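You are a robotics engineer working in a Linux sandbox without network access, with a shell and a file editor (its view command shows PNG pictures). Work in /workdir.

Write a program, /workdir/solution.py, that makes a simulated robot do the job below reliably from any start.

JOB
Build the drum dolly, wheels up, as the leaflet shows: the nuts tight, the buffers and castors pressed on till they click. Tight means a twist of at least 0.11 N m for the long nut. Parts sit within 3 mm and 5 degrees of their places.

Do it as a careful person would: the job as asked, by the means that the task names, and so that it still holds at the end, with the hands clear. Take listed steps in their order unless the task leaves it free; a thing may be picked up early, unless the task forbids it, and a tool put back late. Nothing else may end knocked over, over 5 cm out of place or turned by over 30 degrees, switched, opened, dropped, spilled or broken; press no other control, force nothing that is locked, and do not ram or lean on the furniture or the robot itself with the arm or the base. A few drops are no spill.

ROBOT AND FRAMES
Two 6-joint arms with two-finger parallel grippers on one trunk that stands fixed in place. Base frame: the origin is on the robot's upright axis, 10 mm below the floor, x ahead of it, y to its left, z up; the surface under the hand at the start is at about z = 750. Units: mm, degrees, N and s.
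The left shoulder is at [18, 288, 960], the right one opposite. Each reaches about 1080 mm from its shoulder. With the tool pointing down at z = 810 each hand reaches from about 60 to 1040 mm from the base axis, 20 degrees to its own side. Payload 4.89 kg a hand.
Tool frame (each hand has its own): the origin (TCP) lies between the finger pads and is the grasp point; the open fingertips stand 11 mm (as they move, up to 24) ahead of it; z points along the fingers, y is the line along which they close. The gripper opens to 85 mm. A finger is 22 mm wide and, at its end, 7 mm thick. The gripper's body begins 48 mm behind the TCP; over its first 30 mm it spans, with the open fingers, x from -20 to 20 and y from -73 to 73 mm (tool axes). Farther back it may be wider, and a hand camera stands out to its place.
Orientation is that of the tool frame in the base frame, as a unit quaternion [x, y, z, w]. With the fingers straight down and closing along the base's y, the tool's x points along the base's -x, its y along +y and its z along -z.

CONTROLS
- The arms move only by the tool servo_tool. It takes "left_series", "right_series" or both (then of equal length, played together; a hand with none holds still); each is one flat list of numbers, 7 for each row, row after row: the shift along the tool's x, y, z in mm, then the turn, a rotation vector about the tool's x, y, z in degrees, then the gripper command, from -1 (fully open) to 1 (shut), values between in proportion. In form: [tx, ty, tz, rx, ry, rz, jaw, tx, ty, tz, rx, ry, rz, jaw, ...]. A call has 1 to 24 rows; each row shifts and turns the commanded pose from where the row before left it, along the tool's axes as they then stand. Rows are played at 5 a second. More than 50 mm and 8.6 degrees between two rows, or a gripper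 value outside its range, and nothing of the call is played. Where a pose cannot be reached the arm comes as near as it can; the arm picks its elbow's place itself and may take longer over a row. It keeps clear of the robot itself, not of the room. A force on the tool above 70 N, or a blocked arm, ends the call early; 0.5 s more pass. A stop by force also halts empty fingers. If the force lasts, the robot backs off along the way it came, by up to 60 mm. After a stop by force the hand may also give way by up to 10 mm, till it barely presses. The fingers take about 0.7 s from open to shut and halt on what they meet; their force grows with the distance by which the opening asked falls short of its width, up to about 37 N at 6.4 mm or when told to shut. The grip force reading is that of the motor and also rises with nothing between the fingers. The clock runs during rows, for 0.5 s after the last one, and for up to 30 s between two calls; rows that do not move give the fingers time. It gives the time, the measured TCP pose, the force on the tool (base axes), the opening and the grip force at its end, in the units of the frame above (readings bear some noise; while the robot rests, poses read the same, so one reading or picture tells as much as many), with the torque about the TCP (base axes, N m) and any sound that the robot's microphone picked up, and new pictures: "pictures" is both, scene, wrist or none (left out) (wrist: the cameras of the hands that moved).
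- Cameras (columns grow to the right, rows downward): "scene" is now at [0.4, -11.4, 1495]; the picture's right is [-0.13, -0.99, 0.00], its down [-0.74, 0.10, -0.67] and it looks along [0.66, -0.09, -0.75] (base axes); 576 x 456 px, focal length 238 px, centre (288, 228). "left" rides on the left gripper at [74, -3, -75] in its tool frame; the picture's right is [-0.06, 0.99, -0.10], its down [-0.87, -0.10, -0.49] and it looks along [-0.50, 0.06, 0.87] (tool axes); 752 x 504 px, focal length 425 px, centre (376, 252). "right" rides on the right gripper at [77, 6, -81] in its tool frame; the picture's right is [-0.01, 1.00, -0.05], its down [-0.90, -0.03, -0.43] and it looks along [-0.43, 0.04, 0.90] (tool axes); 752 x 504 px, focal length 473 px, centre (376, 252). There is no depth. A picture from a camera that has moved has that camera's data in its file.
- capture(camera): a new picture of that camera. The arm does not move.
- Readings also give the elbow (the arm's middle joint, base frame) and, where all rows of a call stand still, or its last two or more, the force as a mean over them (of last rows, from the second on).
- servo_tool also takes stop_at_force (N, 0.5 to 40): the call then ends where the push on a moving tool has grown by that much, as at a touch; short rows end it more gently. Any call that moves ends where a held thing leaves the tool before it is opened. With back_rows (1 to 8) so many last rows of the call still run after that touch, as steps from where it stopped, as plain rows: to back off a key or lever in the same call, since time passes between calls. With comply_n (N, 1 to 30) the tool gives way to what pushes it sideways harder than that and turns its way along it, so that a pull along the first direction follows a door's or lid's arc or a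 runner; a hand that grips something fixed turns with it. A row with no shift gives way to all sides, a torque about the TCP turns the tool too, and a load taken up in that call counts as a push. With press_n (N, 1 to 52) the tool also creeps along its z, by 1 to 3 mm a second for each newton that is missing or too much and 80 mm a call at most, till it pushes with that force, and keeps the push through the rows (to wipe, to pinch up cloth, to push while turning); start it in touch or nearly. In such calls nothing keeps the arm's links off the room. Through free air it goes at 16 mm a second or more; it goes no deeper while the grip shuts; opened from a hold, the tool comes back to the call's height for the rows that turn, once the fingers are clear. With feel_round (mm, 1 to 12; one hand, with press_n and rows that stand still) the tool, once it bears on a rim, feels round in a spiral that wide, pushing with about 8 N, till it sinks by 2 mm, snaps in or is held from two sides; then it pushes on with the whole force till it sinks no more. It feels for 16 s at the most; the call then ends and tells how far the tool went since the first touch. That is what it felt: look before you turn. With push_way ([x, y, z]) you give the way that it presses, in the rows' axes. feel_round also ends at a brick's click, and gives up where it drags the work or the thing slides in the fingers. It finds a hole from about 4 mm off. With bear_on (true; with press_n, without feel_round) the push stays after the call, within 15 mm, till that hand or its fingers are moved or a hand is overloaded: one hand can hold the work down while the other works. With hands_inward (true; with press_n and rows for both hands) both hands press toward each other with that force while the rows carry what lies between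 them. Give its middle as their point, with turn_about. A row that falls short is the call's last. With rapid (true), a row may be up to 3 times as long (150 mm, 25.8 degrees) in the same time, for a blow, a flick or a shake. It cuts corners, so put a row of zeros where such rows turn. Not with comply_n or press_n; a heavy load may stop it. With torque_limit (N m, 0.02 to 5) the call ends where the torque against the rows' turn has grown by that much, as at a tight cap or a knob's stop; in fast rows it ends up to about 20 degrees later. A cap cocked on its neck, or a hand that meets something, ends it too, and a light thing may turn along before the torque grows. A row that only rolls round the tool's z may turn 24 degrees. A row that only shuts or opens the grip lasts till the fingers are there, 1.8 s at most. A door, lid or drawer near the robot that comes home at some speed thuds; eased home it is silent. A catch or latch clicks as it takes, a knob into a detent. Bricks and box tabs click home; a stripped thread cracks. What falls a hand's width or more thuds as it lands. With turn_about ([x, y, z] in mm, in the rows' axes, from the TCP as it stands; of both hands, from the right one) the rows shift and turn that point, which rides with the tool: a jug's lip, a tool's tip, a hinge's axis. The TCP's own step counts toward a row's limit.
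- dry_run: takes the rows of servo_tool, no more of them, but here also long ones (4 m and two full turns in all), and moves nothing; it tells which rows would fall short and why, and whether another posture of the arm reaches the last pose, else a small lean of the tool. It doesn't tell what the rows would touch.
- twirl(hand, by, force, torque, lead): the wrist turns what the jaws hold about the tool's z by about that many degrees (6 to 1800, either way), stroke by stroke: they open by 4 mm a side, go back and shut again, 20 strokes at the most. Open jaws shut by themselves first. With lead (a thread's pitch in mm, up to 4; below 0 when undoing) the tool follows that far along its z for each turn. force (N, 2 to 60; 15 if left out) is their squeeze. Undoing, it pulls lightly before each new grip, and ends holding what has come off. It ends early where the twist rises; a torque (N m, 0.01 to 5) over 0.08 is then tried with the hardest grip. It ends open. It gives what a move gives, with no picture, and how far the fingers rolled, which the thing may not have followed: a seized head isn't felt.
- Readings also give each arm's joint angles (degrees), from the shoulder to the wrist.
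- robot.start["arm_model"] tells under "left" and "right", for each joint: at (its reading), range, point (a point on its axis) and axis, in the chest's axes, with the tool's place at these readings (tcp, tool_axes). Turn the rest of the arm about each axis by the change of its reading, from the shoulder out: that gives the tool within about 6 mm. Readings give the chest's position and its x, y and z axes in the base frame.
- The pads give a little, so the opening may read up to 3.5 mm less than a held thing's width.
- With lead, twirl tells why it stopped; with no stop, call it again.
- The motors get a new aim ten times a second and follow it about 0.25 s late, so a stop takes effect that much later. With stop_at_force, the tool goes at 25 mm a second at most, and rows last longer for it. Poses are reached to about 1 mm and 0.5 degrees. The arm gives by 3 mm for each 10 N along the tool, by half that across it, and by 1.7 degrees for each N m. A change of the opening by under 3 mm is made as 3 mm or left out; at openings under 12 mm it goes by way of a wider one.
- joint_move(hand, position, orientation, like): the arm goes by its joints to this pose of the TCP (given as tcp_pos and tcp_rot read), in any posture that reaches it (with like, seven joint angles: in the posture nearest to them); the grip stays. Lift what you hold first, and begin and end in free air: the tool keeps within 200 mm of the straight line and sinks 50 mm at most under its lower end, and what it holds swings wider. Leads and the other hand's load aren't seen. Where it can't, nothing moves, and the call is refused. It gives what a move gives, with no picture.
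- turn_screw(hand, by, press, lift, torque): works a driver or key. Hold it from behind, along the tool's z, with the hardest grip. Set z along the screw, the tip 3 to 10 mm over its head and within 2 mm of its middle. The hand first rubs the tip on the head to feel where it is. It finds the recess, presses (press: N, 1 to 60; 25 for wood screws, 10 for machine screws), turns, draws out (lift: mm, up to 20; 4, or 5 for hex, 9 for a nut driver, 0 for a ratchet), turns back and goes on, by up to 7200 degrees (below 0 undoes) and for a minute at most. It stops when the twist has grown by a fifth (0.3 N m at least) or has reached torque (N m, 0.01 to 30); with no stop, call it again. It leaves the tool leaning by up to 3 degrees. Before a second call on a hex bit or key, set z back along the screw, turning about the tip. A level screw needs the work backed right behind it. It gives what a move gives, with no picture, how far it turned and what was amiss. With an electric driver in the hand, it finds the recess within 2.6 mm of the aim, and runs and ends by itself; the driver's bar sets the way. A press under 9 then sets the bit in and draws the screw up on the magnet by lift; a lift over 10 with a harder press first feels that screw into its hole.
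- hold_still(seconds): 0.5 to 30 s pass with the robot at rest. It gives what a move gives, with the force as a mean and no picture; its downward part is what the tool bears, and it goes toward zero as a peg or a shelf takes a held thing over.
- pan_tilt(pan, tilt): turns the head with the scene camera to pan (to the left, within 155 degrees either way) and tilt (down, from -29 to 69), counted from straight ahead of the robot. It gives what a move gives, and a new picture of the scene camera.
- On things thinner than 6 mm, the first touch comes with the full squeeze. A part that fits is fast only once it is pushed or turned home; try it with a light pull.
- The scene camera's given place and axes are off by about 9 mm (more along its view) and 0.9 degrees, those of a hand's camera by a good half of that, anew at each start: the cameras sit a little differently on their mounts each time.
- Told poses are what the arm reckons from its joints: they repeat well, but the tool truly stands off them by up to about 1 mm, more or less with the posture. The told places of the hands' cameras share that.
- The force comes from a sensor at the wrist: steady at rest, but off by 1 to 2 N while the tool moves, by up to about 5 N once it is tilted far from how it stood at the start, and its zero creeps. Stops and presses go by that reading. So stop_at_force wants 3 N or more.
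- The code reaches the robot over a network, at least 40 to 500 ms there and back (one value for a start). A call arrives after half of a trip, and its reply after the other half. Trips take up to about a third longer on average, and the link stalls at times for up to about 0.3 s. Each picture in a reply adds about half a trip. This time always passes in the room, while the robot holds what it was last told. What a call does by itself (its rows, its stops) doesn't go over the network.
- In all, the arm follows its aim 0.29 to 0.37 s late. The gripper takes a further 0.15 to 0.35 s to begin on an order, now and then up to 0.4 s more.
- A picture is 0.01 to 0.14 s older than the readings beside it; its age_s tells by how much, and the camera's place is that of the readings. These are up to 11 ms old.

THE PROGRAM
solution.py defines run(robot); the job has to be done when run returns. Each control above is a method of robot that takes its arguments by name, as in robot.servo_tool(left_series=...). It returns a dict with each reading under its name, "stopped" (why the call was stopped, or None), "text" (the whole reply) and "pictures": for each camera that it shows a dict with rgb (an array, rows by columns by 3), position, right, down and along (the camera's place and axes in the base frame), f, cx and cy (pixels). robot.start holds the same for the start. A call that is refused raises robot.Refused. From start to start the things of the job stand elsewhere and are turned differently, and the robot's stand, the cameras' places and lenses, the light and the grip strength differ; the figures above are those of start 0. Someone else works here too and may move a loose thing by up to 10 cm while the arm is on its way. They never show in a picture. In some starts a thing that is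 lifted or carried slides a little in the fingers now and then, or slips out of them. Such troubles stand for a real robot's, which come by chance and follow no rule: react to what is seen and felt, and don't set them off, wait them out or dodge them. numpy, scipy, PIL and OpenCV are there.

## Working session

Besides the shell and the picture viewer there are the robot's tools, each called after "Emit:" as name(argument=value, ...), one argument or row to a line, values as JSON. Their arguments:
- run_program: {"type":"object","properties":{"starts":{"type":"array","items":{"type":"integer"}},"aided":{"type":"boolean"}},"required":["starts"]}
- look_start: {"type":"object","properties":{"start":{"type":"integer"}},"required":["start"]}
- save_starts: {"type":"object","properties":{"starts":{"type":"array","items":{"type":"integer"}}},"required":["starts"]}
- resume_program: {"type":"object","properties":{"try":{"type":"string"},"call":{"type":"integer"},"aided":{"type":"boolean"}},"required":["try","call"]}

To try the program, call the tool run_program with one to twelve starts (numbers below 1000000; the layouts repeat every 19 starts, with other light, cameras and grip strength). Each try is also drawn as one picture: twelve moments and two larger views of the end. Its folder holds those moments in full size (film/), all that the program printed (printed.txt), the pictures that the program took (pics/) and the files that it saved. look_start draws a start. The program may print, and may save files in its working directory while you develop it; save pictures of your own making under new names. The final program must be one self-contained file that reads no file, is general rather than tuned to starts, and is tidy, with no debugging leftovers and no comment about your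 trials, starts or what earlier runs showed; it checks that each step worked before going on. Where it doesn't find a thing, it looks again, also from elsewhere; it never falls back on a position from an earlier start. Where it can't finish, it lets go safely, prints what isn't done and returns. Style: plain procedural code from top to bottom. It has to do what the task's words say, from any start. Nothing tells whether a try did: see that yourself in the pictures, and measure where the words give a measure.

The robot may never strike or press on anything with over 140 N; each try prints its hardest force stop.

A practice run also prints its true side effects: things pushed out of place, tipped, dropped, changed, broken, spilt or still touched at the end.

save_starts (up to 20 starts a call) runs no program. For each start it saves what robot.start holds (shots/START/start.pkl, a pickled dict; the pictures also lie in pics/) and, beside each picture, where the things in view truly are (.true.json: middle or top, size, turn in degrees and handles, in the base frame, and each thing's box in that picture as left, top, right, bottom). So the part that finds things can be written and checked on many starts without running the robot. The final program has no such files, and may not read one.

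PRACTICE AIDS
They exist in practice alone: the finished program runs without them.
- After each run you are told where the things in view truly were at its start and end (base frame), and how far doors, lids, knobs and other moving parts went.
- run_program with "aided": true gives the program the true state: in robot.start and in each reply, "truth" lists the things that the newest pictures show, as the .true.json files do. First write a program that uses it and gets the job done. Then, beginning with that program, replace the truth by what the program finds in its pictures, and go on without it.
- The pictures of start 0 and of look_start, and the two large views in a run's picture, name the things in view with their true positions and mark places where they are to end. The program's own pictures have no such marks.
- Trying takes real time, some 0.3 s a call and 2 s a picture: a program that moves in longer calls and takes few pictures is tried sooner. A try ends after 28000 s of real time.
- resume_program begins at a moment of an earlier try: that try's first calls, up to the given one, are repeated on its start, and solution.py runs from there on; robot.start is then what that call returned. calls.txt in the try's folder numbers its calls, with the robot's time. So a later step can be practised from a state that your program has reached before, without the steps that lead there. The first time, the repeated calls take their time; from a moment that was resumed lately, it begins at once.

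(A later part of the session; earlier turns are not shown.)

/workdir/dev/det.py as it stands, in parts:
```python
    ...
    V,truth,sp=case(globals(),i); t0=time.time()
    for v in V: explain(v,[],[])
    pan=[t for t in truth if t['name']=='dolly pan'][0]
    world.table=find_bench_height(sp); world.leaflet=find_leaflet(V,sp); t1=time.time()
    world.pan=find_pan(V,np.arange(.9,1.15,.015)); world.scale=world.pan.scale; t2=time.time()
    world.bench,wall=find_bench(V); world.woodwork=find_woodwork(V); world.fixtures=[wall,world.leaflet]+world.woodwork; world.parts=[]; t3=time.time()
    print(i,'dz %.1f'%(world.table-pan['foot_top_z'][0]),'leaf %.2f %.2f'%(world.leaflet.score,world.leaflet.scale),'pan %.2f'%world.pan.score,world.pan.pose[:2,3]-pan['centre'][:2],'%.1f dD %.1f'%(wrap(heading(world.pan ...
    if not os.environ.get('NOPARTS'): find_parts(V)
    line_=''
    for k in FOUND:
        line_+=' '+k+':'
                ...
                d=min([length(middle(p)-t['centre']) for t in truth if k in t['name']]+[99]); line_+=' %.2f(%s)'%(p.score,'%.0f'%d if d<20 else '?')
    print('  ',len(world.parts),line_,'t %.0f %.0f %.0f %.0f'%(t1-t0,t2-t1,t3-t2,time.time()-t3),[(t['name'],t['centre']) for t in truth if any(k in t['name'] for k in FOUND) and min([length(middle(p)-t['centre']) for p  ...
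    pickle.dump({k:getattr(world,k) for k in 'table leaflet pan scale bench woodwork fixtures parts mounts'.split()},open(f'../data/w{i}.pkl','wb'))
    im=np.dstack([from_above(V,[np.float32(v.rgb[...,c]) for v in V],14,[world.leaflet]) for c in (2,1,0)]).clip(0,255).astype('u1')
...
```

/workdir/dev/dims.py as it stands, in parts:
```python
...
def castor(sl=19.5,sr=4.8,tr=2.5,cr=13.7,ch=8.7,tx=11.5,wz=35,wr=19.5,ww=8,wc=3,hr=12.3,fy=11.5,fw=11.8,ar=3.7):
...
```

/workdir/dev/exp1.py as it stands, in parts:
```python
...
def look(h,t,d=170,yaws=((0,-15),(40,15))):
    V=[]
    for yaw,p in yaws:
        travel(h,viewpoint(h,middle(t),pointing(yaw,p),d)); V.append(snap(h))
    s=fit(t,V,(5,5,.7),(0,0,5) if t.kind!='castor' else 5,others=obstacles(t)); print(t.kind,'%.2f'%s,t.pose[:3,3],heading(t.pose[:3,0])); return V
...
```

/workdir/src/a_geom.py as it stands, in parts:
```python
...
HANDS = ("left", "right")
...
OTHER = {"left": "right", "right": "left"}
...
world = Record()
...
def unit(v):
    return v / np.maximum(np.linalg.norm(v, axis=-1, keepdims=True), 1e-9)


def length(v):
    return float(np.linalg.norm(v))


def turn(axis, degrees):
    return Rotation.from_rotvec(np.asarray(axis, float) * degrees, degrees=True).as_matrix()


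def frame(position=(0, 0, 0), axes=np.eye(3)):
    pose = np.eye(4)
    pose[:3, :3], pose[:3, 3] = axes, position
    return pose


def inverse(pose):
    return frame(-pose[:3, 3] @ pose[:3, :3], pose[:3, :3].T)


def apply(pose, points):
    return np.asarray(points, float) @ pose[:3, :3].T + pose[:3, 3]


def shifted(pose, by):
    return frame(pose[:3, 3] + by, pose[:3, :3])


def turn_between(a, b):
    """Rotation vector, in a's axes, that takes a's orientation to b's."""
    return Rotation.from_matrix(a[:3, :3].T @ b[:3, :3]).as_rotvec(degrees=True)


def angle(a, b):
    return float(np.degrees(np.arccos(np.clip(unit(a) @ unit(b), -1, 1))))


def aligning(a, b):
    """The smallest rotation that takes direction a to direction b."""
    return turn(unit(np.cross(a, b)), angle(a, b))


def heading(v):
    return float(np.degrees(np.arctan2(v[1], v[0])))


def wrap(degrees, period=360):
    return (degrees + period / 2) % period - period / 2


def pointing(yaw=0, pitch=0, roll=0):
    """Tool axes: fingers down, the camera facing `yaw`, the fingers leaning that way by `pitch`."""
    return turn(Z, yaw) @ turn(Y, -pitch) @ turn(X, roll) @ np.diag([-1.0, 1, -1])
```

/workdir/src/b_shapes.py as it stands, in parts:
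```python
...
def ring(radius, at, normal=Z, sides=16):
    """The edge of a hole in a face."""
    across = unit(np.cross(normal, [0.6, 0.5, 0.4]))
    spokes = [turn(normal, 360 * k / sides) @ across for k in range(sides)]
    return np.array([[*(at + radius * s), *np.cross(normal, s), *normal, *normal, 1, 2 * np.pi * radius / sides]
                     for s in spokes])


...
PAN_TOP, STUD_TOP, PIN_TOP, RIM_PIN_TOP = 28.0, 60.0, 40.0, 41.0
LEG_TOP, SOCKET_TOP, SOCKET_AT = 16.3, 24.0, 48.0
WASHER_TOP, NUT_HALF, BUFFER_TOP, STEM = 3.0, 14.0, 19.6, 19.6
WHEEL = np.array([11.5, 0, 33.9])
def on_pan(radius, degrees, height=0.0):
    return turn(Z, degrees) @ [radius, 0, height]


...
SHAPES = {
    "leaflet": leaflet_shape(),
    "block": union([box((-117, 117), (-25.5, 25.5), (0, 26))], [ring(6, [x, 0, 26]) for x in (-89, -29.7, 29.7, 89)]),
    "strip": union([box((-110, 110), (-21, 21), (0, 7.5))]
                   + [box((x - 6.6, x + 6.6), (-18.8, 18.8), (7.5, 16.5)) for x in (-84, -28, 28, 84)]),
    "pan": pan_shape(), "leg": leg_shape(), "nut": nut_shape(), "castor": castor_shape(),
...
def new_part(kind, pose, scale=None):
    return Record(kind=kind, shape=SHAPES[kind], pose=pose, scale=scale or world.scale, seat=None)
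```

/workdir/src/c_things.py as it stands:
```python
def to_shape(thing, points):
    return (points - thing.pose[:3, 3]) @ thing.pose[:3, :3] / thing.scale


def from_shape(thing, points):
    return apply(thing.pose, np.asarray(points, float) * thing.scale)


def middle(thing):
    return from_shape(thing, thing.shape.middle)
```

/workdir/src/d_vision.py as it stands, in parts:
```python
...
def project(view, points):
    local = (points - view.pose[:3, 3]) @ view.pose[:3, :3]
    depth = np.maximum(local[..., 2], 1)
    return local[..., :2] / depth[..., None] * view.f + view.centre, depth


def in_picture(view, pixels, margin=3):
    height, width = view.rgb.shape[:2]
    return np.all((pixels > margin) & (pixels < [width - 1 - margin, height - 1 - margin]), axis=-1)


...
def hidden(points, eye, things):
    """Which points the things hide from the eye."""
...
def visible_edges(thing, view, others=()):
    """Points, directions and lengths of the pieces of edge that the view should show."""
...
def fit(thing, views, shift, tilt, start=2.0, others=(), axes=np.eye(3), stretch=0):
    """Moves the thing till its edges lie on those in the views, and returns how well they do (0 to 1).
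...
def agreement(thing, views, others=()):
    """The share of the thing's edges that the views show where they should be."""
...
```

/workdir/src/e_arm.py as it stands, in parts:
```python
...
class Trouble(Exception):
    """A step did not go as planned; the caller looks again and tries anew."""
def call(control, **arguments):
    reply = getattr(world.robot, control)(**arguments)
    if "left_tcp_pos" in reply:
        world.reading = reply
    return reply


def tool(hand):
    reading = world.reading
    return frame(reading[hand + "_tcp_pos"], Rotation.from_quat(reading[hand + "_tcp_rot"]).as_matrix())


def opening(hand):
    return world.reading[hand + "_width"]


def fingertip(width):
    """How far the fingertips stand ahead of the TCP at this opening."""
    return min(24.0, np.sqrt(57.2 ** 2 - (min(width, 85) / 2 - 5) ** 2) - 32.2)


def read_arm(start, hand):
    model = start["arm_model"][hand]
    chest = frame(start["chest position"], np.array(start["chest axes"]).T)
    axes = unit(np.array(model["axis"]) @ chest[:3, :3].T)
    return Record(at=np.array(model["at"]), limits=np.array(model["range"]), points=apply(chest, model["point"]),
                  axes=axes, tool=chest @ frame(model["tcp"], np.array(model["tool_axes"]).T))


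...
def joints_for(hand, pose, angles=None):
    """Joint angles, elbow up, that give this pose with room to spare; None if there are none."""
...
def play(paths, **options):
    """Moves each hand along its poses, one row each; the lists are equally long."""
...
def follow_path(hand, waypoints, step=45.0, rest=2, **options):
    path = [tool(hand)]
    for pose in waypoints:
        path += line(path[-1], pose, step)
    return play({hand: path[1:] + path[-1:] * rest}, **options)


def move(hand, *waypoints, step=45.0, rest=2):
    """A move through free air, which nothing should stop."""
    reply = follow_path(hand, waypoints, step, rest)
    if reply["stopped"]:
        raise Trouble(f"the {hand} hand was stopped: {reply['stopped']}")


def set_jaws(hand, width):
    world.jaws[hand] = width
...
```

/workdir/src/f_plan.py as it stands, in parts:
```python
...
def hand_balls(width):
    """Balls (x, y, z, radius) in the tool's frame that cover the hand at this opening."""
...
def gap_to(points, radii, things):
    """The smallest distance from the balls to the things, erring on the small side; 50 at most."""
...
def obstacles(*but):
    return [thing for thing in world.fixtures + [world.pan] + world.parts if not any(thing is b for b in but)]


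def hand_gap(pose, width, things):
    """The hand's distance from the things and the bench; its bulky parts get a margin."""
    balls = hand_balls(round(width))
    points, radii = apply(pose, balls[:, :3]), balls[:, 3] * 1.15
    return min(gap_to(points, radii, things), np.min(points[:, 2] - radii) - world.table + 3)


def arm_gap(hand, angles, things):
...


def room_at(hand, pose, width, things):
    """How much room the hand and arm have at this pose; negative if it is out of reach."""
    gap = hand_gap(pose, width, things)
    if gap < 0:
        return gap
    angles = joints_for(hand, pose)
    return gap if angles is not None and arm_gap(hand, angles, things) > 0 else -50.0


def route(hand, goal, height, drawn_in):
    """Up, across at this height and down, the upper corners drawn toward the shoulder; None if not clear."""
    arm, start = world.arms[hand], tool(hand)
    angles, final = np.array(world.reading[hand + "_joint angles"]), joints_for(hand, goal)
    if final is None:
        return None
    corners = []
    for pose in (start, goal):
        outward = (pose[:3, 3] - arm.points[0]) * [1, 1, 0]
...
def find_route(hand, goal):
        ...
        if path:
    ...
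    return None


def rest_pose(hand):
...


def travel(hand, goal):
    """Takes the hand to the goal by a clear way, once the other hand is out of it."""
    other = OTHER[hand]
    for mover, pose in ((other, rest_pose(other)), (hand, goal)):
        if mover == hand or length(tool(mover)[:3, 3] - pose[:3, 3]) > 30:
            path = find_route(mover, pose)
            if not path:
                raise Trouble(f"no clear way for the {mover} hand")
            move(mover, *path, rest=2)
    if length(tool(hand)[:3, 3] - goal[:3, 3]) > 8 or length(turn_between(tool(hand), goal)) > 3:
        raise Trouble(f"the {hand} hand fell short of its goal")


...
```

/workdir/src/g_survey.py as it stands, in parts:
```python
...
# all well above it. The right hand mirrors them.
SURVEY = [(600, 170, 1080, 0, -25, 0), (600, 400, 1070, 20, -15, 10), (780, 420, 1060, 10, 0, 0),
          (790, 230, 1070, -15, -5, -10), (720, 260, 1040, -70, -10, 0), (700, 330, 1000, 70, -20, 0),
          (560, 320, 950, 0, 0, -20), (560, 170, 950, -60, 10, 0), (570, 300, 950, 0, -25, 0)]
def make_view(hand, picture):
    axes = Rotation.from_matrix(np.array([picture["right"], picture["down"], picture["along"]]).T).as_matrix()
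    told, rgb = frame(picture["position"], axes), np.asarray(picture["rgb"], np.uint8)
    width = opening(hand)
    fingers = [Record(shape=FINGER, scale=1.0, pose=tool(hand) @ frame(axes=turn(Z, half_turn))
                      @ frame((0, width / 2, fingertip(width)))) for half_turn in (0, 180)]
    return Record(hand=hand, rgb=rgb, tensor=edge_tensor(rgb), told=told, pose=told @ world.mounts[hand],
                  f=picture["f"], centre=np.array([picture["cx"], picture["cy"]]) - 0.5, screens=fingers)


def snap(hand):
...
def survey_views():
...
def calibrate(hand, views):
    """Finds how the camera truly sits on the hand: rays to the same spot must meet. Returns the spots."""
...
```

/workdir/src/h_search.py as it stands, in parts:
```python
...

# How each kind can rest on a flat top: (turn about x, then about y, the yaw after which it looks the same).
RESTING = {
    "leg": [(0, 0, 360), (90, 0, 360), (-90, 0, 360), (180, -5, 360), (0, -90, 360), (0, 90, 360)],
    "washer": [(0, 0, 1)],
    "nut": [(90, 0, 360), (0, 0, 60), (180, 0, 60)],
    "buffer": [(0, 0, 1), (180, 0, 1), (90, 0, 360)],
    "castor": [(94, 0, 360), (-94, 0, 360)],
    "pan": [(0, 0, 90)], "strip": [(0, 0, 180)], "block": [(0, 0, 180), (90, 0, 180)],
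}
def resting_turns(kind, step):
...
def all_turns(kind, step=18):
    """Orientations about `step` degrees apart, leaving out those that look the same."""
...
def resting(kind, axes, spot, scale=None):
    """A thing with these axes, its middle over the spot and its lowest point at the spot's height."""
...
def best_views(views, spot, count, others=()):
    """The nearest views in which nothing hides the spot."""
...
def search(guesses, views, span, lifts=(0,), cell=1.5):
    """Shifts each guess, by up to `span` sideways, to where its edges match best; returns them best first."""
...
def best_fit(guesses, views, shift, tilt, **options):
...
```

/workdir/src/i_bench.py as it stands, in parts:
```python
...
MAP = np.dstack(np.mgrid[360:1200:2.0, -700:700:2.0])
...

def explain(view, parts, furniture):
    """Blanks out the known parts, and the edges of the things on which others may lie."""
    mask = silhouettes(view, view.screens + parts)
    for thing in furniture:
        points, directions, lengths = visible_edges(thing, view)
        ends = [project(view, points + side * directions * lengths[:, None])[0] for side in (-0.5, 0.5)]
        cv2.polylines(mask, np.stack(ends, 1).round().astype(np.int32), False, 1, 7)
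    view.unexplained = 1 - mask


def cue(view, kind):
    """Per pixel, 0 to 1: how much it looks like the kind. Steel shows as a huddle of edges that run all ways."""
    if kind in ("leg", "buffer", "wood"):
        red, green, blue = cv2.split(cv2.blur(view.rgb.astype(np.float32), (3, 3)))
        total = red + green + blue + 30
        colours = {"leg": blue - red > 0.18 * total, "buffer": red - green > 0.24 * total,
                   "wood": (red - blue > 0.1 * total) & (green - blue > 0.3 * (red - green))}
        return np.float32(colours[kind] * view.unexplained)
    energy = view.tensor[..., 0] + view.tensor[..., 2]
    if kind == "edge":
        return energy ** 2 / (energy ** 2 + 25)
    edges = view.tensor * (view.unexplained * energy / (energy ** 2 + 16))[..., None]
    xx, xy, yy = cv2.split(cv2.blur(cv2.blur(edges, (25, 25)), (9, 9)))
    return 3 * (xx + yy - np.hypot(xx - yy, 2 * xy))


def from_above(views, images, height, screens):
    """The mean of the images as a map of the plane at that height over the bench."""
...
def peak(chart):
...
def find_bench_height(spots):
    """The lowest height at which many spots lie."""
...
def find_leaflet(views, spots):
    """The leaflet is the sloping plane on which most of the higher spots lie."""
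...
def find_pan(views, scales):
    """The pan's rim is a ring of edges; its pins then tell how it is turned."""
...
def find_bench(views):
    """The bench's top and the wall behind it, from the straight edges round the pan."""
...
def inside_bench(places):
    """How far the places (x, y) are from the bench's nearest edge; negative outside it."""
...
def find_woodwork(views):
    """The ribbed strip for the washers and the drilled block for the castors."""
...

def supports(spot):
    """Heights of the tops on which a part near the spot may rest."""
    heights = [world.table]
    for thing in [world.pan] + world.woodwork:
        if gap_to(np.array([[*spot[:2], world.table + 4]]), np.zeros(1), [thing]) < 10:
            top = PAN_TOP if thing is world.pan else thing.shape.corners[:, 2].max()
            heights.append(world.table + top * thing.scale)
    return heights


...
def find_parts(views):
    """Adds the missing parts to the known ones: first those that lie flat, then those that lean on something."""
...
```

View /workdir/v/a.png

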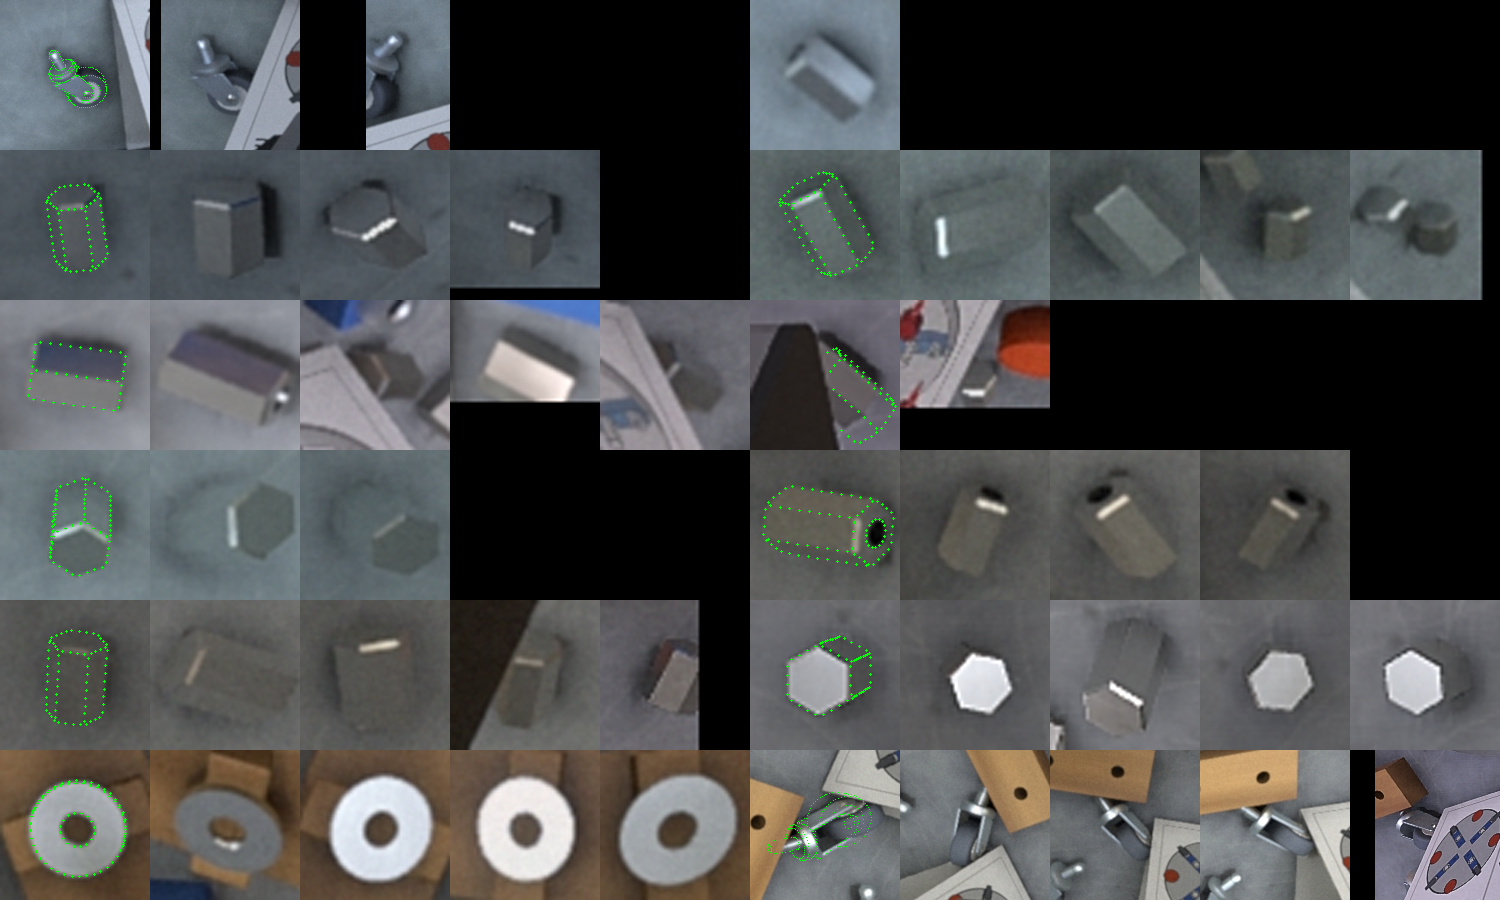

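View /workdir/v/b.png

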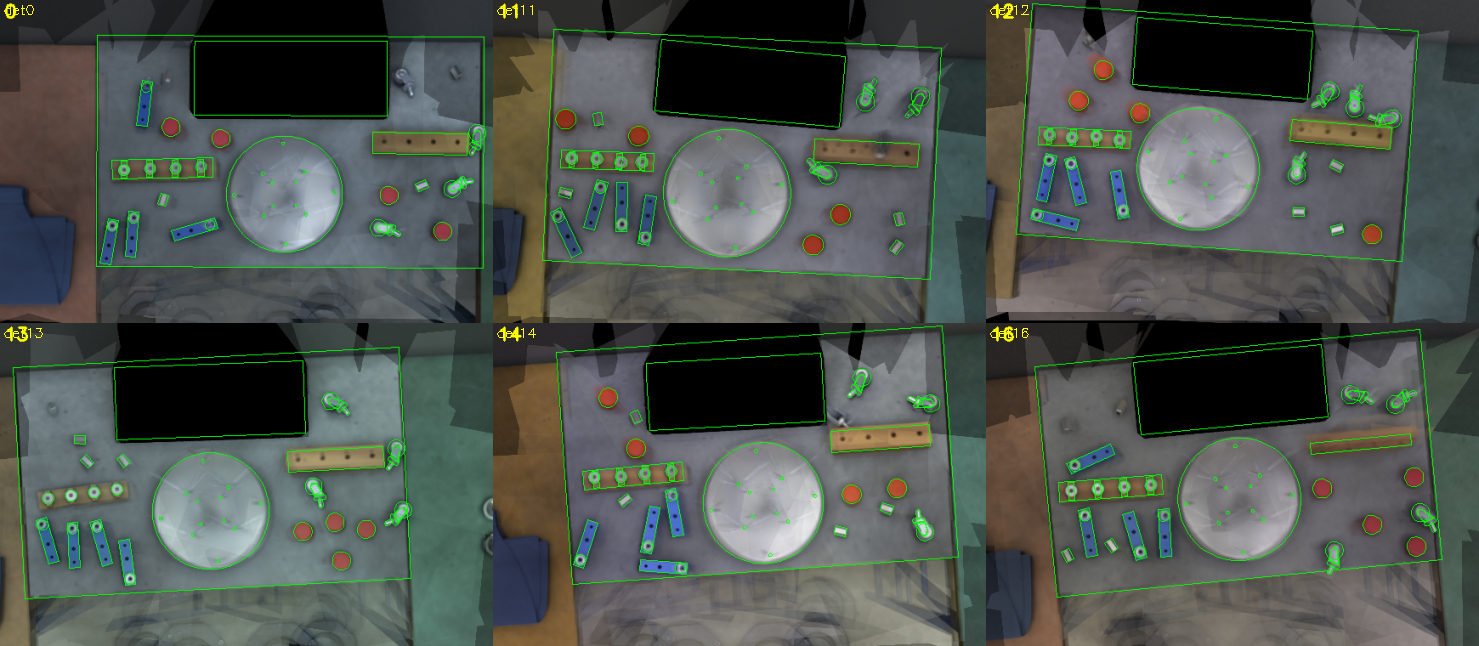

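```bash
cd /workdir && python3 - <<'E'
import re
def sub(f,a,b):
    s=open(f).read(); assert a in s,(f,a); open(f,'w').write(s.replace(a,b))
sub('src/b_shapes.py','scale=scale or world.scale, seat=None)','scale=scale or world.scale,\n                  flat=True, seat=None, done=False, failures=0)')
sub('src/e_arm.py','''    reply = getattr(world.robot, control)(**arguments)
    if "left_tcp_pos" in reply:
        world.reading = reply
''','''    try:
        reply = getattr(world.robot, control)(**arguments)
    except world.robot.Refused as refusal:
        raise Trouble(f"{control} was refused: {refusal}") from None
    if "left_tcp_pos" in reply:
        world.reading = reply
    world.clicks += any(sound in str(reply.get("heard")) for sound in ("snap", "click"))
''')
sub('src/f_plan.py','''    """The hand's distance from the things and the bench; its bulky parts get a margin."""
    balls = hand_balls(round(width))
    points, radii = apply(pose, balls[:, :3]), balls[:, 3] * 1.15
    return min(gap_to(points, radii, things), np.min(points[:, 2] - radii) - world.table + 3)
''','''    """The hand's distance from the things; its bulky parts get a margin."""
    balls = hand_balls(round(width))
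    return gap_to(apply(pose, balls[:, :3]), balls[:, 3] * 1.15, things)


def hand_height(pose, width):
    balls = hand_balls(round(width))
    return np.min(balls[:, :3] @ pose[2, :3] - balls[:, 3] * 1.15) + pose[2, 3] - world.table
''')
s=open('src/f_plan.py').read()
a=s.index('def room_at'); b=s.index('def route(')
s=s[:a]+'''def reaches(hand, pose):
    angles = joints_for(hand, pose)
    return angles is not None and arm_gap(hand, angles, obstacles()) > 0


'''+s[b:]
s=s.replace('world.fixtures + [world.pan] + world.parts if not','(world.wall, world.leaflet, world.pan, *world.woodwork, *world.parts)\n            if not')
s=s.replace('    width = opening(hand)\n','    width = max(opening(hand), world.jaws[hand])\n')
s=s.replace('        gap = hand_gap(pose, width, things)\n        if load:','        gap = min(hand_gap(pose, width, things), hand_height(pose, width))\n        if load:')
a=s.index('def travel(')
s=s[:a]+'''def go(hand, goal):
    path = find_route(hand, goal)
    if not path:
        raise Trouble(f"no clear way for the {hand} hand")
    move(hand, *path)
    if length(tool(hand)[:3, 3] - goal[:3, 3]) > 8 or length(turn_between(tool(hand), goal)) > 3:
        raise Trouble(f"the {hand} hand fell short of its goal")


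def park(hand):
    if length(tool(hand)[:3, 3] - rest_pose(hand)[:3, 3]) > 30:
        go(hand, rest_pose(hand))


def travel(hand, goal):
    """Takes the hand to the goal by a clear way, once the other hand is out of it."""
    park(OTHER[hand])
    go(hand, goal)


def by_nearness(spot):
    """Both hands, the handier one for this spot first; the one that is already out has a head start."""
    return sorted(HANDS, key=lambda hand: length(spot - world.arms[hand].points[0])
                  - 120 * (length(tool(hand)[:3, 3] - rest_pose(hand)[:3, 3]) > 30))


'''
open('src/f_plan.py','w').write(s)
sub('src/g_survey.py','''(780, 420, 1060, 10, 0, 0),
          (790, 230, 1070, -15, -5, -10), (720, 260, 1040, -70, -10, 0), (700, 330, 1000, 70, -20, 0),''','''(690, 420, 1060, 10, 12, 0),
          (700, 200, 1070, -15, 10, -10), (680, 260, 1040, -70, -10, 0), (680, 330, 1000, 70, -20, 0),''')
sub('src/g_survey.py','''for half_turn in (0, 180)]
''','''for half_turn in (0, 180)]
''')
s=open('src/g_survey.py').read()
s+='''def look(target, distance=180, side=Z, unlike=(), hands=None):
    """A picture of the target from as near that side as a hand can get, and from elsewhere than earlier views."""
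    used = [view.pose[:3, 3] - target for view in unlike]
    blinds = [thing for thing in obstacles() if gap_to(target[None], np.zeros(1), [thing]) > 6]
    options = []
    for rank, hand in enumerate(hands or by_nearness(target)):
        camera, now = world.cameras[hand], tool(hand)
        for yaw, pitch, roll in product(range(-150, 151, 30), (-35, -20, 0, 15, 35), (-25, 0, 25)):
            axes = pointing(yaw, pitch, roll)
            sight = -axes @ camera[:3, :3] @ unit(np.array([0, -0.08, 1]))
            cost = (angle(sight, side) + 0.25 * length(turn_between(now, axes)) + 40 * rank
                    + 2 * sum(max(0, 35 - angle(sight, other)) for other in used))
            options += [(cost + extra / 4, hand, frame(target + sight * (distance + extra) - axes @ camera[:3, 3], axes))
                        for extra in (0, 50, 110)]
    for _, hand, pose in sorted(options, key=lambda option: option[0]):
        if (hand_height(pose, 85) > 55 and hand_gap(pose, 85, obstacles()) > 20
                and not hidden(target[None], (pose @ world.cameras[hand])[:3, 3], blinds)[0] and reaches(hand, pose)):
            if not world.loads[hand]:
                world.jaws[hand] = 85
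            if find_route(hand, pose):
                travel(hand, pose)
                return snap(hand)
    raise Trouble("a spot cannot be seen from anywhere")


'''
open('src/g_survey.py','w').write(s)
sub('src/h_search.py','''# How each kind can rest on a flat top: (turn about x, then about y, the yaw after which it looks the same).
RESTING = {
    "leg": [(0, 0, 360), (90, 0, 360), (-90, 0, 360), (180, -5, 360), (0, -90, 360), (0, 90, 360)],''','''# How each kind can rest on a flat top, the handiest way first:
# (turn about x, then about y, the yaw after which it looks the same).
RESTING = {
    "leg": [(0, 0, 360), (0, -90, 360), (0, 90, 360), (90, 0, 360), (-90, 0, 360), (180, -5, 360)],''')
sub('src/h_search.py','''[(0, 0, 1), (180, 0, 1), (90, 0, 360)],
    "castor": [(94, 0, 360), (-94, 0, 360)],
    "pan": [(0, 0, 90)], "strip": [(0, 0, 180)], "block": [(0, 0, 180), (90, 0, 180)],''','''[(0, 0, 1), (90, 0, 360), (180, 0, 1)],
    "castor": [(94, 0, 360), (-94, 0, 360), (0, 59, 360), (0, -100, 360)],''')
s=open('src/i_bench.py').read()
s=s.replace('(red - blue > 0.1 * total) & (green - blue > 0.3 * (red - green))','(red - blue > 0.07 * total) & (green - blue > 0.3 * (red - green))')
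s=s.replace('''        red, green, blue = cv2.split(cv2.blur(view.rgb.astype(np.float32), (3, 3)))
''','''        red, green, blue = cv2.split(cv2.blur(view.rgb / bench_tint(view), (3, 3)))
''')
s=s.replace('def cue(view','''def bench_tint(view):
    """The picture's colour cast, taken from the grey bench round the pan."""
    pixels = project(view, world.pan.pose[:3, 3] + np.mgrid[-140:141:10, -380:381:10, :1].reshape(3, -1).T)[0]
    columns, rows = pixels[in_picture(view, pixels)].astype(int).T
    colours = np.vstack([view.rgb[rows, columns] + 10.0, np.ones((20, 3))])
    return np.float32(np.median(colours / colours.mean(1, keepdims=True), 0))


def cue(view''')
s=s[:s.index('def supports(')]
open('src/i_bench.py','w').write(s)
E
cat > src/j_parts.py <<'E'
# ---------------------------------------------------------------- finding the parts

ORDER = ("leg", "washer", "nut", "buffer", "castor")

# The share of a part's edges that must be seen for it to count as found.
FOUND = {"leg": 0.45, "buffer": 0.5, "washer": 0.55, "castor": 0.38, "nut": 0.42, "pan": 0.3}

# Kinds that the same cue points to.
SORTS = (("leg",), ("buffer",), ("castor", "nut", "washer"))


def missing(kind):
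    return 4 - sum(part.kind == kind for part in world.parts)


def seated(kind):
    return {part.seat: part for part in world.parts if part.kind == kind and part.seat is not None}


def seat_pose(kind, seat):
    """Where the part sits on the pan once it is home."""
    if kind == "castor":
        leg = seated("leg")[seat]
        return frame(from_shape(leg, [SOCKET_AT, 0, SOCKET_TOP]), turn(Z, heading(leg.pose[:, 0])))
    radius, degrees = (122.2, 90 * seat) if kind == "buffer" else (72, 90 * seat + 45)
    height = PAN_TOP + {"washer": LEG_TOP, "nut": LEG_TOP + WASHER_TOP + NUT_HALF}.get(kind, 0)
    return world.pan.pose @ frame(on_pan(radius, degrees, height) * world.scale, turn(Z, degrees))


def set_pan(pose):
    """The pan is now at this pose, and with it all that is on it."""
    for part in world.parts:
        if part.seat is not None:
            part.pose = pose @ inverse(world.pan.pose) @ part.pose
    world.pan.pose = pose


def refit(thing, views, rise=0.5, start=2.0):
    """Updates a resting thing's pose from the views; False if they don't show it there."""
    tilt = 5 if thing.kind == "castor" or not thing.flat else 0
    trial = new_part(thing.kind, thing.pose, thing.scale)
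    score = fit(trial, views, (5, 5, rise), (tilt, tilt, 8), start=start, others=obstacles(thing))
    if score < 0.7 * FOUND[thing.kind]:
        return False
    if thing is world.pan:
        set_pan(trial.pose)
    thing.pose = trial.pose
    return True


def supports(kind, spot):
    """(height of a top near the spot, the orientations that a part of this kind may have on it)."""
    turns = resting_turns(kind, min(15, 400 / SHAPES[kind].radius))
    tops = [(world.table, turns)]
    for thing in [world.pan] + world.woodwork:
        if gap_to(np.array([[*spot[:2], world.table + 4]]), np.zeros(1), [thing]) < 12:
            top = world.table + thing.scale * (PAN_TOP if thing is world.pan else thing.shape.corners[:, 2].max())
            tops.append((top, turns))
            if (kind, thing.kind) == ("castor", "block"):
                tops.append((top - STEM * world.scale, [turn(Z, yaw) for yaw in range(0, 360, 10)]))
    return tops


def identify(kind, spot, views, askew):
    """The part of this kind that best explains the views near the spot, lying flat or anyhow."""
    others, radius = obstacles(), SHAPES[kind].radius
    if askew:
        guesses = search([resting(kind, axes, np.r_[spot[:2], world.table]) for axes in all_turns(kind)],
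                         views[:4], 8 + radius / 2, np.arange(0, 64, 2.0), cell=2)[:16]
        part = best_fit([best_fit(guesses, views, 5, 10, start=3, others=others)], views, 5, 10, others=others)
        part.flat = False
        return part
    guesses = [guess for height, turns in supports(kind, spot) for guess in
               search([resting(kind, axes, np.r_[spot[:2], height]) for axes in turns], views, 12 + radius / 2)[:4]]
    tilt = 4 if kind == "castor" else 0
    return best_fit(guesses, views, (5, 5, 0.5), (tilt, tilt, 8), others=others)


def try_spot(kinds, spot, views, askew=False, leniency=1.0):
    """Adds the part at the spot to the known ones, if it is one of these kinds."""
    views = best_views(views, spot, 5, [world.leaflet])
    for kind in filter(missing, kinds if len(views) > 1 else ()):
        part = identify(kind, spot, views, askew)
        if (part.score > FOUND[kind] * leniency + 0.1 * askew * (kind in ("nut", "washer"))
                and gap_to(middle(part)[None], np.zeros(1), obstacles()) > -1
                and all(length(middle(part) - middle(other)) > 12 for other in world.parts if other.kind == kind)):
            world.parts.append(part)
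            return True
    return False


def likely_spots(kind, views):
    """Spots, the likeliest first, where the views show something like this kind that no known thing explains."""
    for view in views:
        explain(view)
    images, heights = [cue(view, kind) for view in views], (15, 45)
    charts = np.array([cv2.GaussianBlur(from_above(views, images, height, [world.leaflet]), (0, 0), 4)
                       for height in heights])
    ahead = (MAP - world.bench.pose[:2, 3]) @ world.bench.pose[:2, 0] - world.bench.shape.middle[0]
    on_a_top = abs(ahead) < np.ptp(world.bench.shape.corners[:, 0]) / 2
    chart, spots = charts.max(0) * on_a_top * np.interp(inside_bench(MAP), [-110, -40, 10, 25], [0, 0.4, 0.4, 1]), []
    while chart.max() > 0.03 and len(spots) < 16:
        spots.append(np.r_[peak(chart), world.table + heights[charts.argmax(0).flat[chart.argmax()]]])
        chart[np.linalg.norm(MAP - spots[-1][:2], axis=2) < 28] = 0
    return spots


def find_flat_parts(views):
    for view in views:
        explain(view)
    for strip in world.woodwork:
        for rib in strip.shape.solids[1:]:
            try_spot(["washer"], from_shape(strip, rib.middle), views)
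    for kinds in SORTS:
        barren, known = [], -1
        while any(map(missing, kinds)) and len(world.parts) > known:
            known = len(world.parts)
            for spot in likely_spots(kinds[0], views):
                fresh = all(length((spot - other)[:2]) > 12 for other in barren)
                if fresh and gap_to(spot[None], np.zeros(1), world.parts[known:]) > 40:
                    if not try_spot(kinds, spot, views):
                        barren.append(spot)


def hunt(kinds, views, leniency):
    """Takes closer looks at the spots that are still unexplained, for dim parts and those that lean on something."""
    visited = []
    while any(map(missing, kinds)) and len(visited) < 6:
        spots = [spot for spot in likely_spots(kinds[0], views)
                 if all(length((spot - other)[:2]) > 25 for other in visited)]
        if not spots:
            return
        visited.append(spots[0])
        close = []
        for _ in range(3):
            close.append(look(spots[0], 210, unlike=close))
            explain(close[-1])
        views += close
        if not try_spot(kinds, spots[0], views, leniency=leniency):
            try_spot(kinds, spots[0], views, askew=True, leniency=leniency)


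def fill_gaps(views):
    """Adds views till every part of the bench has been seen from several sides."""
    low, high = world.bench.shape.corners.min(0) + 55, world.bench.shape.corners.max(0) - 55
    probes = from_shape(world.bench, list(product(np.linspace(low[0], high[0], 5), np.linspace(low[1], high[1], 8), [15])))
    probes = [probe for probe in probes if gap_to(probe[None], np.zeros(1), [world.leaflet]) > 15]
    for _ in range(10):
        seen = [[view for view in best_views(views, probe, 3, [world.leaflet]) if length(view.pose[:3, 3] - probe) < 430]
                for probe in probes]
        worst = min(range(len(probes)), key=lambda k: len(seen[k]))
        if len(seen[worst]) == 3:
            return
        views.append(look(probes[worst], 270, unlike=seen[worst]))


def learn_bench():
    """Calibrates the cameras, and measures the bench, the leaflet and the kit's scale."""
    views = survey_views()
    spots = np.vstack([calibrate(hand, [view for view in views if view.hand == hand]) for hand in HANDS])
    world.cameras = {view.hand: inverse(tool(view.hand)) @ view.pose for view in views[-2:]}
    world.table = find_bench_height(spots)
    world.leaflet = find_leaflet(views, spots)
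    world.pan = find_pan(views, np.arange(0.88, 1.16, 0.015))
    if world.pan.score < FOUND["pan"]:
        raise Trouble("the pan was not found")
    world.scale = world.pan.scale
    world.bench, world.wall = find_bench(views)
    return views


def take_stock(views, kind, leniency=1.0):
    """Finds the pan and all loose things anew; `kind` is the one being mounted."""
    pan = find_pan(views, [world.scale])
    if pan.score < 0.7 * FOUND["pan"]:
        raise Trouble("the pan was not found")
    quarters = round((heading(world.pan.pose[:, 0]) - heading(pan.pose[:, 0])) / 90)
    set_pan(pan.pose @ frame(axes=turn(Z, 90 * quarters)))
    fill_gaps(views)
    earlier, world.parts, world.woodwork = world.parts, [part for part in world.parts if part.done], []
    for view in views:
        explain(view)
    world.woodwork = find_woodwork(views)
    for seat in set(range(4)) - set(seated(kind)):
        adopt(kind, seat, views)
    find_flat_parts(views)
    for kinds in SORTS:
        hunt(kinds, views, leniency)
    for part, old in product(world.parts, earlier):
        if part.kind == old.kind and length(middle(part) - middle(old)) < 15:
            part.failures = old.failures


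def adopt(kind, seat, views):
    """Looks whether a part already stands on this seat."""
    place = shifted(seat_pose(kind, seat), PROUD[kind] * Z)
    guesses = [new_part(kind, place @ frame(axes=turn(Z, yaw))) for yaw in range(0, {"castor": 360, "nut": 60}.get(kind, 1), 15)]
    part = best_fit(guesses, best_views(views, middle(guesses[0]), 5), 3, (3, 3, 10), start=3, others=obstacles())
    if part.score > FOUND[kind] and length(part.pose[:3, 3] - place[:3, 3]) < 3 + PROUD[kind]:
        part.seat = seat
        world.parts.append(part)


def bore_evidence(nut, end, views):
    """Above zero if the views show a bore in that end of the nut, below zero if they show none."""
    bore = Record(shape=Record(**{**vars(nut.shape), "edges": ring(4.2, end * NUT_HALF * Z, end * Z)}),
                  pose=nut.pose, scale=nut.scale)
    return sum((agreement(bore, [view], obstacles(nut)) - 0.35) * len(visible_edges(bore, view, obstacles(nut))[0])
               * max(0, end * unit(to_shape(nut, view.pose[:3, 3]))[2] - 0.3) for view in views)


def inspect(part):
    """Measures a loose part from close by; of a nut, it also finds the open end."""
    spot = middle(part)
    views = [look(spot)]
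    if part.kind == "nut" and abs(part.pose[2, 2]) < 0.9:
        nearer = np.sign(part.pose[:3, 2] @ (world.arms[views[0].hand].points[0] - spot))
        sides = [end * nearer * part.pose[:3, 2] + Z for end in (1, -1)]
    else:
        sides = [Z]
    for side in sides:
        views.append(look(spot, side=side, unlike=views))
        if not refit(part, views, rise=0.5 if part.flat else 3, start=3):
            raise Trouble(f"a {part.kind} is no longer where it was")
        if part.kind == "nut":
            evidence = bore_evidence(part, 1, views) - bore_evidence(part, -1, views)
            if evidence > 0:
                part.pose = part.pose @ frame(axes=turn(X, 180))
            if abs(evidence) > 1:
                break
    return views


E
cat > src/k_grasp.py <<'E'
# ---------------------------------------------------------------- choosing a grasp

def spokes(step, half_turn=180):
    return [turn(Z, degrees) @ X for degrees in range(0, half_turn, step)]


# Where the jaws can pinch each kind: (point, direction of closing, width, best depth from the fingertips, cost).
PINCHES = {
    "leg": [([x, 0, 9], Y, 26, 6, abs(x - 11) / 8) for x in (11, -4, 26, -20, 42, -34, 54)]
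           + [([x, 0, 8], Z, 16, 7, 5 + abs(x - 11) / 8) for x in (11, -10)],
    "washer": [([0, 0, 1.5], way, 26, 4.5, 0) for way in spokes(15)],
    "nut": [([0, 0, 2], way, 17 if k % 2 else 19.5, 8, 0 if k % 2 else 1) for k, way in enumerate(spokes(30))],
    "buffer": [([0, 0, 13], way, 43.2, 8, 0) for way in spokes(15)],
    "castor": [(WHEEL, turn(Y, degrees) @ X, 40, 10, abs(degrees) / 8) for degrees in range(-45, 76, 15)]
              + [(WHEEL, Y, 23.1, 10, 0), ([6, 0, 21], Y, 23.1, 8, 2), ([2, 0, 14], Y, 25, 8, 4)]
              + [([0, 0, 4.5], way, 28, 8, 8) for way in spokes(30)]
              + [([0, 0, -13], way, 10, 6, 16) for way in spokes(30)],
}

# The farthest that the fingers may lean from straight down.
MAX_LEAN = 62


def lean_cost(axes):
    return (angle(axes[:3, 2], -Z) / 22) ** 2


def clear_of(pose, by):
    """The pose drawn back, as nearly upward as the jaws allow."""
    return shifted(pose, by * unit(Z - pose[2, 1] * pose[:3, 1]))


def finger_room(pose, width, part, things):
    """(cost of the closeness to other things, opening) for the best opening round the part; None if none is clear."""
    if hand_height(pose, width) < (0.2 if part.kind == "washer" else 1.3):
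        return None
    options = []
    for margin, cost in ((7, 0), (4.5, 1), (2.5, 4)):
        wide = width + 2 * margin
        gap = hand_gap(pose, wide, things)
        if gap > 0.2 and hand_height(pose, wide) > 0.2 and hand_gap(pose, wide, [part]) > margin - 2.4:
            gap = min(gap, hand_gap(pose, width, things), *(hand_gap(clear_of(pose, by), wide, things) for by in (10, 25)))
            if gap > 0.2:
                options.append((cost + 0.4 * max(0, 6 - gap) ** 2, wide))
            if gap > 5:
                break
    return min(options, default=None)


def grasp_ideas(part, upward):
    """Ways to hold the part so that one of its directions `upward` can then be turned up, the handiest first."""
    ideas = []
    for point, way, width, depth, cost in PINCHES[part.kind]:
        closing = part.pose[:3, :3] @ way
        down = unit(closing[2] * closing - Z)
        for lean, flip in product((0, 15, -15, 30, -30, 38, -38, 45, -45, 52, -52, 60, -60), (1, -1)):
            along = turn(closing, lean) @ down
            leans = [angle(along, -Z), min(angle(along, -part.pose[:3, :3] @ up) for up in upward)]
            if max(leans) < MAX_LEAN:
                axes = np.c_[np.cross(flip * closing, along), flip * closing, along]
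                ideas.append(Record(point=np.array(point), axes=axes, width=width * part.scale, depth=depth,
                                    cost=cost + sum((lean / 22) ** 2 for lean in leans)))
    return sorted(ideas, key=lambda idea: idea.cost)


def work_out(idea, part):
    """(cost, tool pose, opening) with the pads as well placed on the part as there is room for; None if no room."""
    best, things = None, obstacles(part)
    pads = sorted((abs(depth - idea.depth) * 0.6 + abs(aside) / 6, depth, aside)
                  for depth in {idea.depth, 7, 5.5, 4, 2.5, 1} for aside in (0, 4, -4)
                  if 0.2 * idea.depth < depth <= idea.depth and (depth > 3 or part.kind == "washer"))
    for cost, depth, aside in pads:
        if best and best[0] <= cost:
            break
        pose = frame(from_shape(part, idea.point) + idea.axes @ [aside, 0, depth - fingertip(idea.width)], idea.axes)
        room = finger_room(pose, idea.width, part, things)
        if room and (not best or cost + room[0] < best[0]):
            best = (cost + room[0], pose, room[1])
    return best


def wrist_cost(hand, axes):
    """Grows as the camera's side of the hand is turned away from the front."""
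    return (heading(np.cross(axes[:3, 1], Z)) / 90) ** 2


def plan_transfer(part, goals):
    """The best hand and grasp to take the part to one of the goals (pose, cost, rise); None if there is none."""
    best, things = Record(cost=np.inf), obstacles(part)
    hands = by_nearness(middle(part))
    for idea in grasp_ideas(part, np.unique([goal.pose[2, :3].round(3) for goal in goals], axis=0)):
        if idea.cost > best.cost - 1:
            break
        nominal = frame(from_shape(part, idea.point) - 16 * idea.axes[:, 2], idea.axes)
        able = [hand for hand in hands if reaches(hand, nominal)]
        grasp = able and work_out(idea, part)
        for hand in able if grasp else ():
            cost, pose, wide = grasp
            cost += idea.cost + wrist_cost(hand, pose) + 4 * hands.index(hand) + 3 * part.failures * world.dice.random()
            if cost >= best.cost or not (reaches(hand, pose) and reaches(hand, clear_of(pose, 45))):
                continue
            ends = [(goal.pose @ inverse(part.pose) @ pose, goal) for goal in goals]
            ends = sorted(((cost + goal.cost[hand] + wrist_cost(hand, end), end, goal) for end, goal in ends
                           if angle(end[:3, 2], -Z) < MAX_LEAN), key=lambda option: option[0])
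            for total, end, goal in ends:
                if total >= best.cost - 0.5:
                    break
                room = reaches(hand, end) and finger_room(end, idea.width, new_part(part.kind, goal.pose), things)
                if room and total + room[0] / 4 < best.cost and reaches(hand, shifted(end, goal.rise * Z)):
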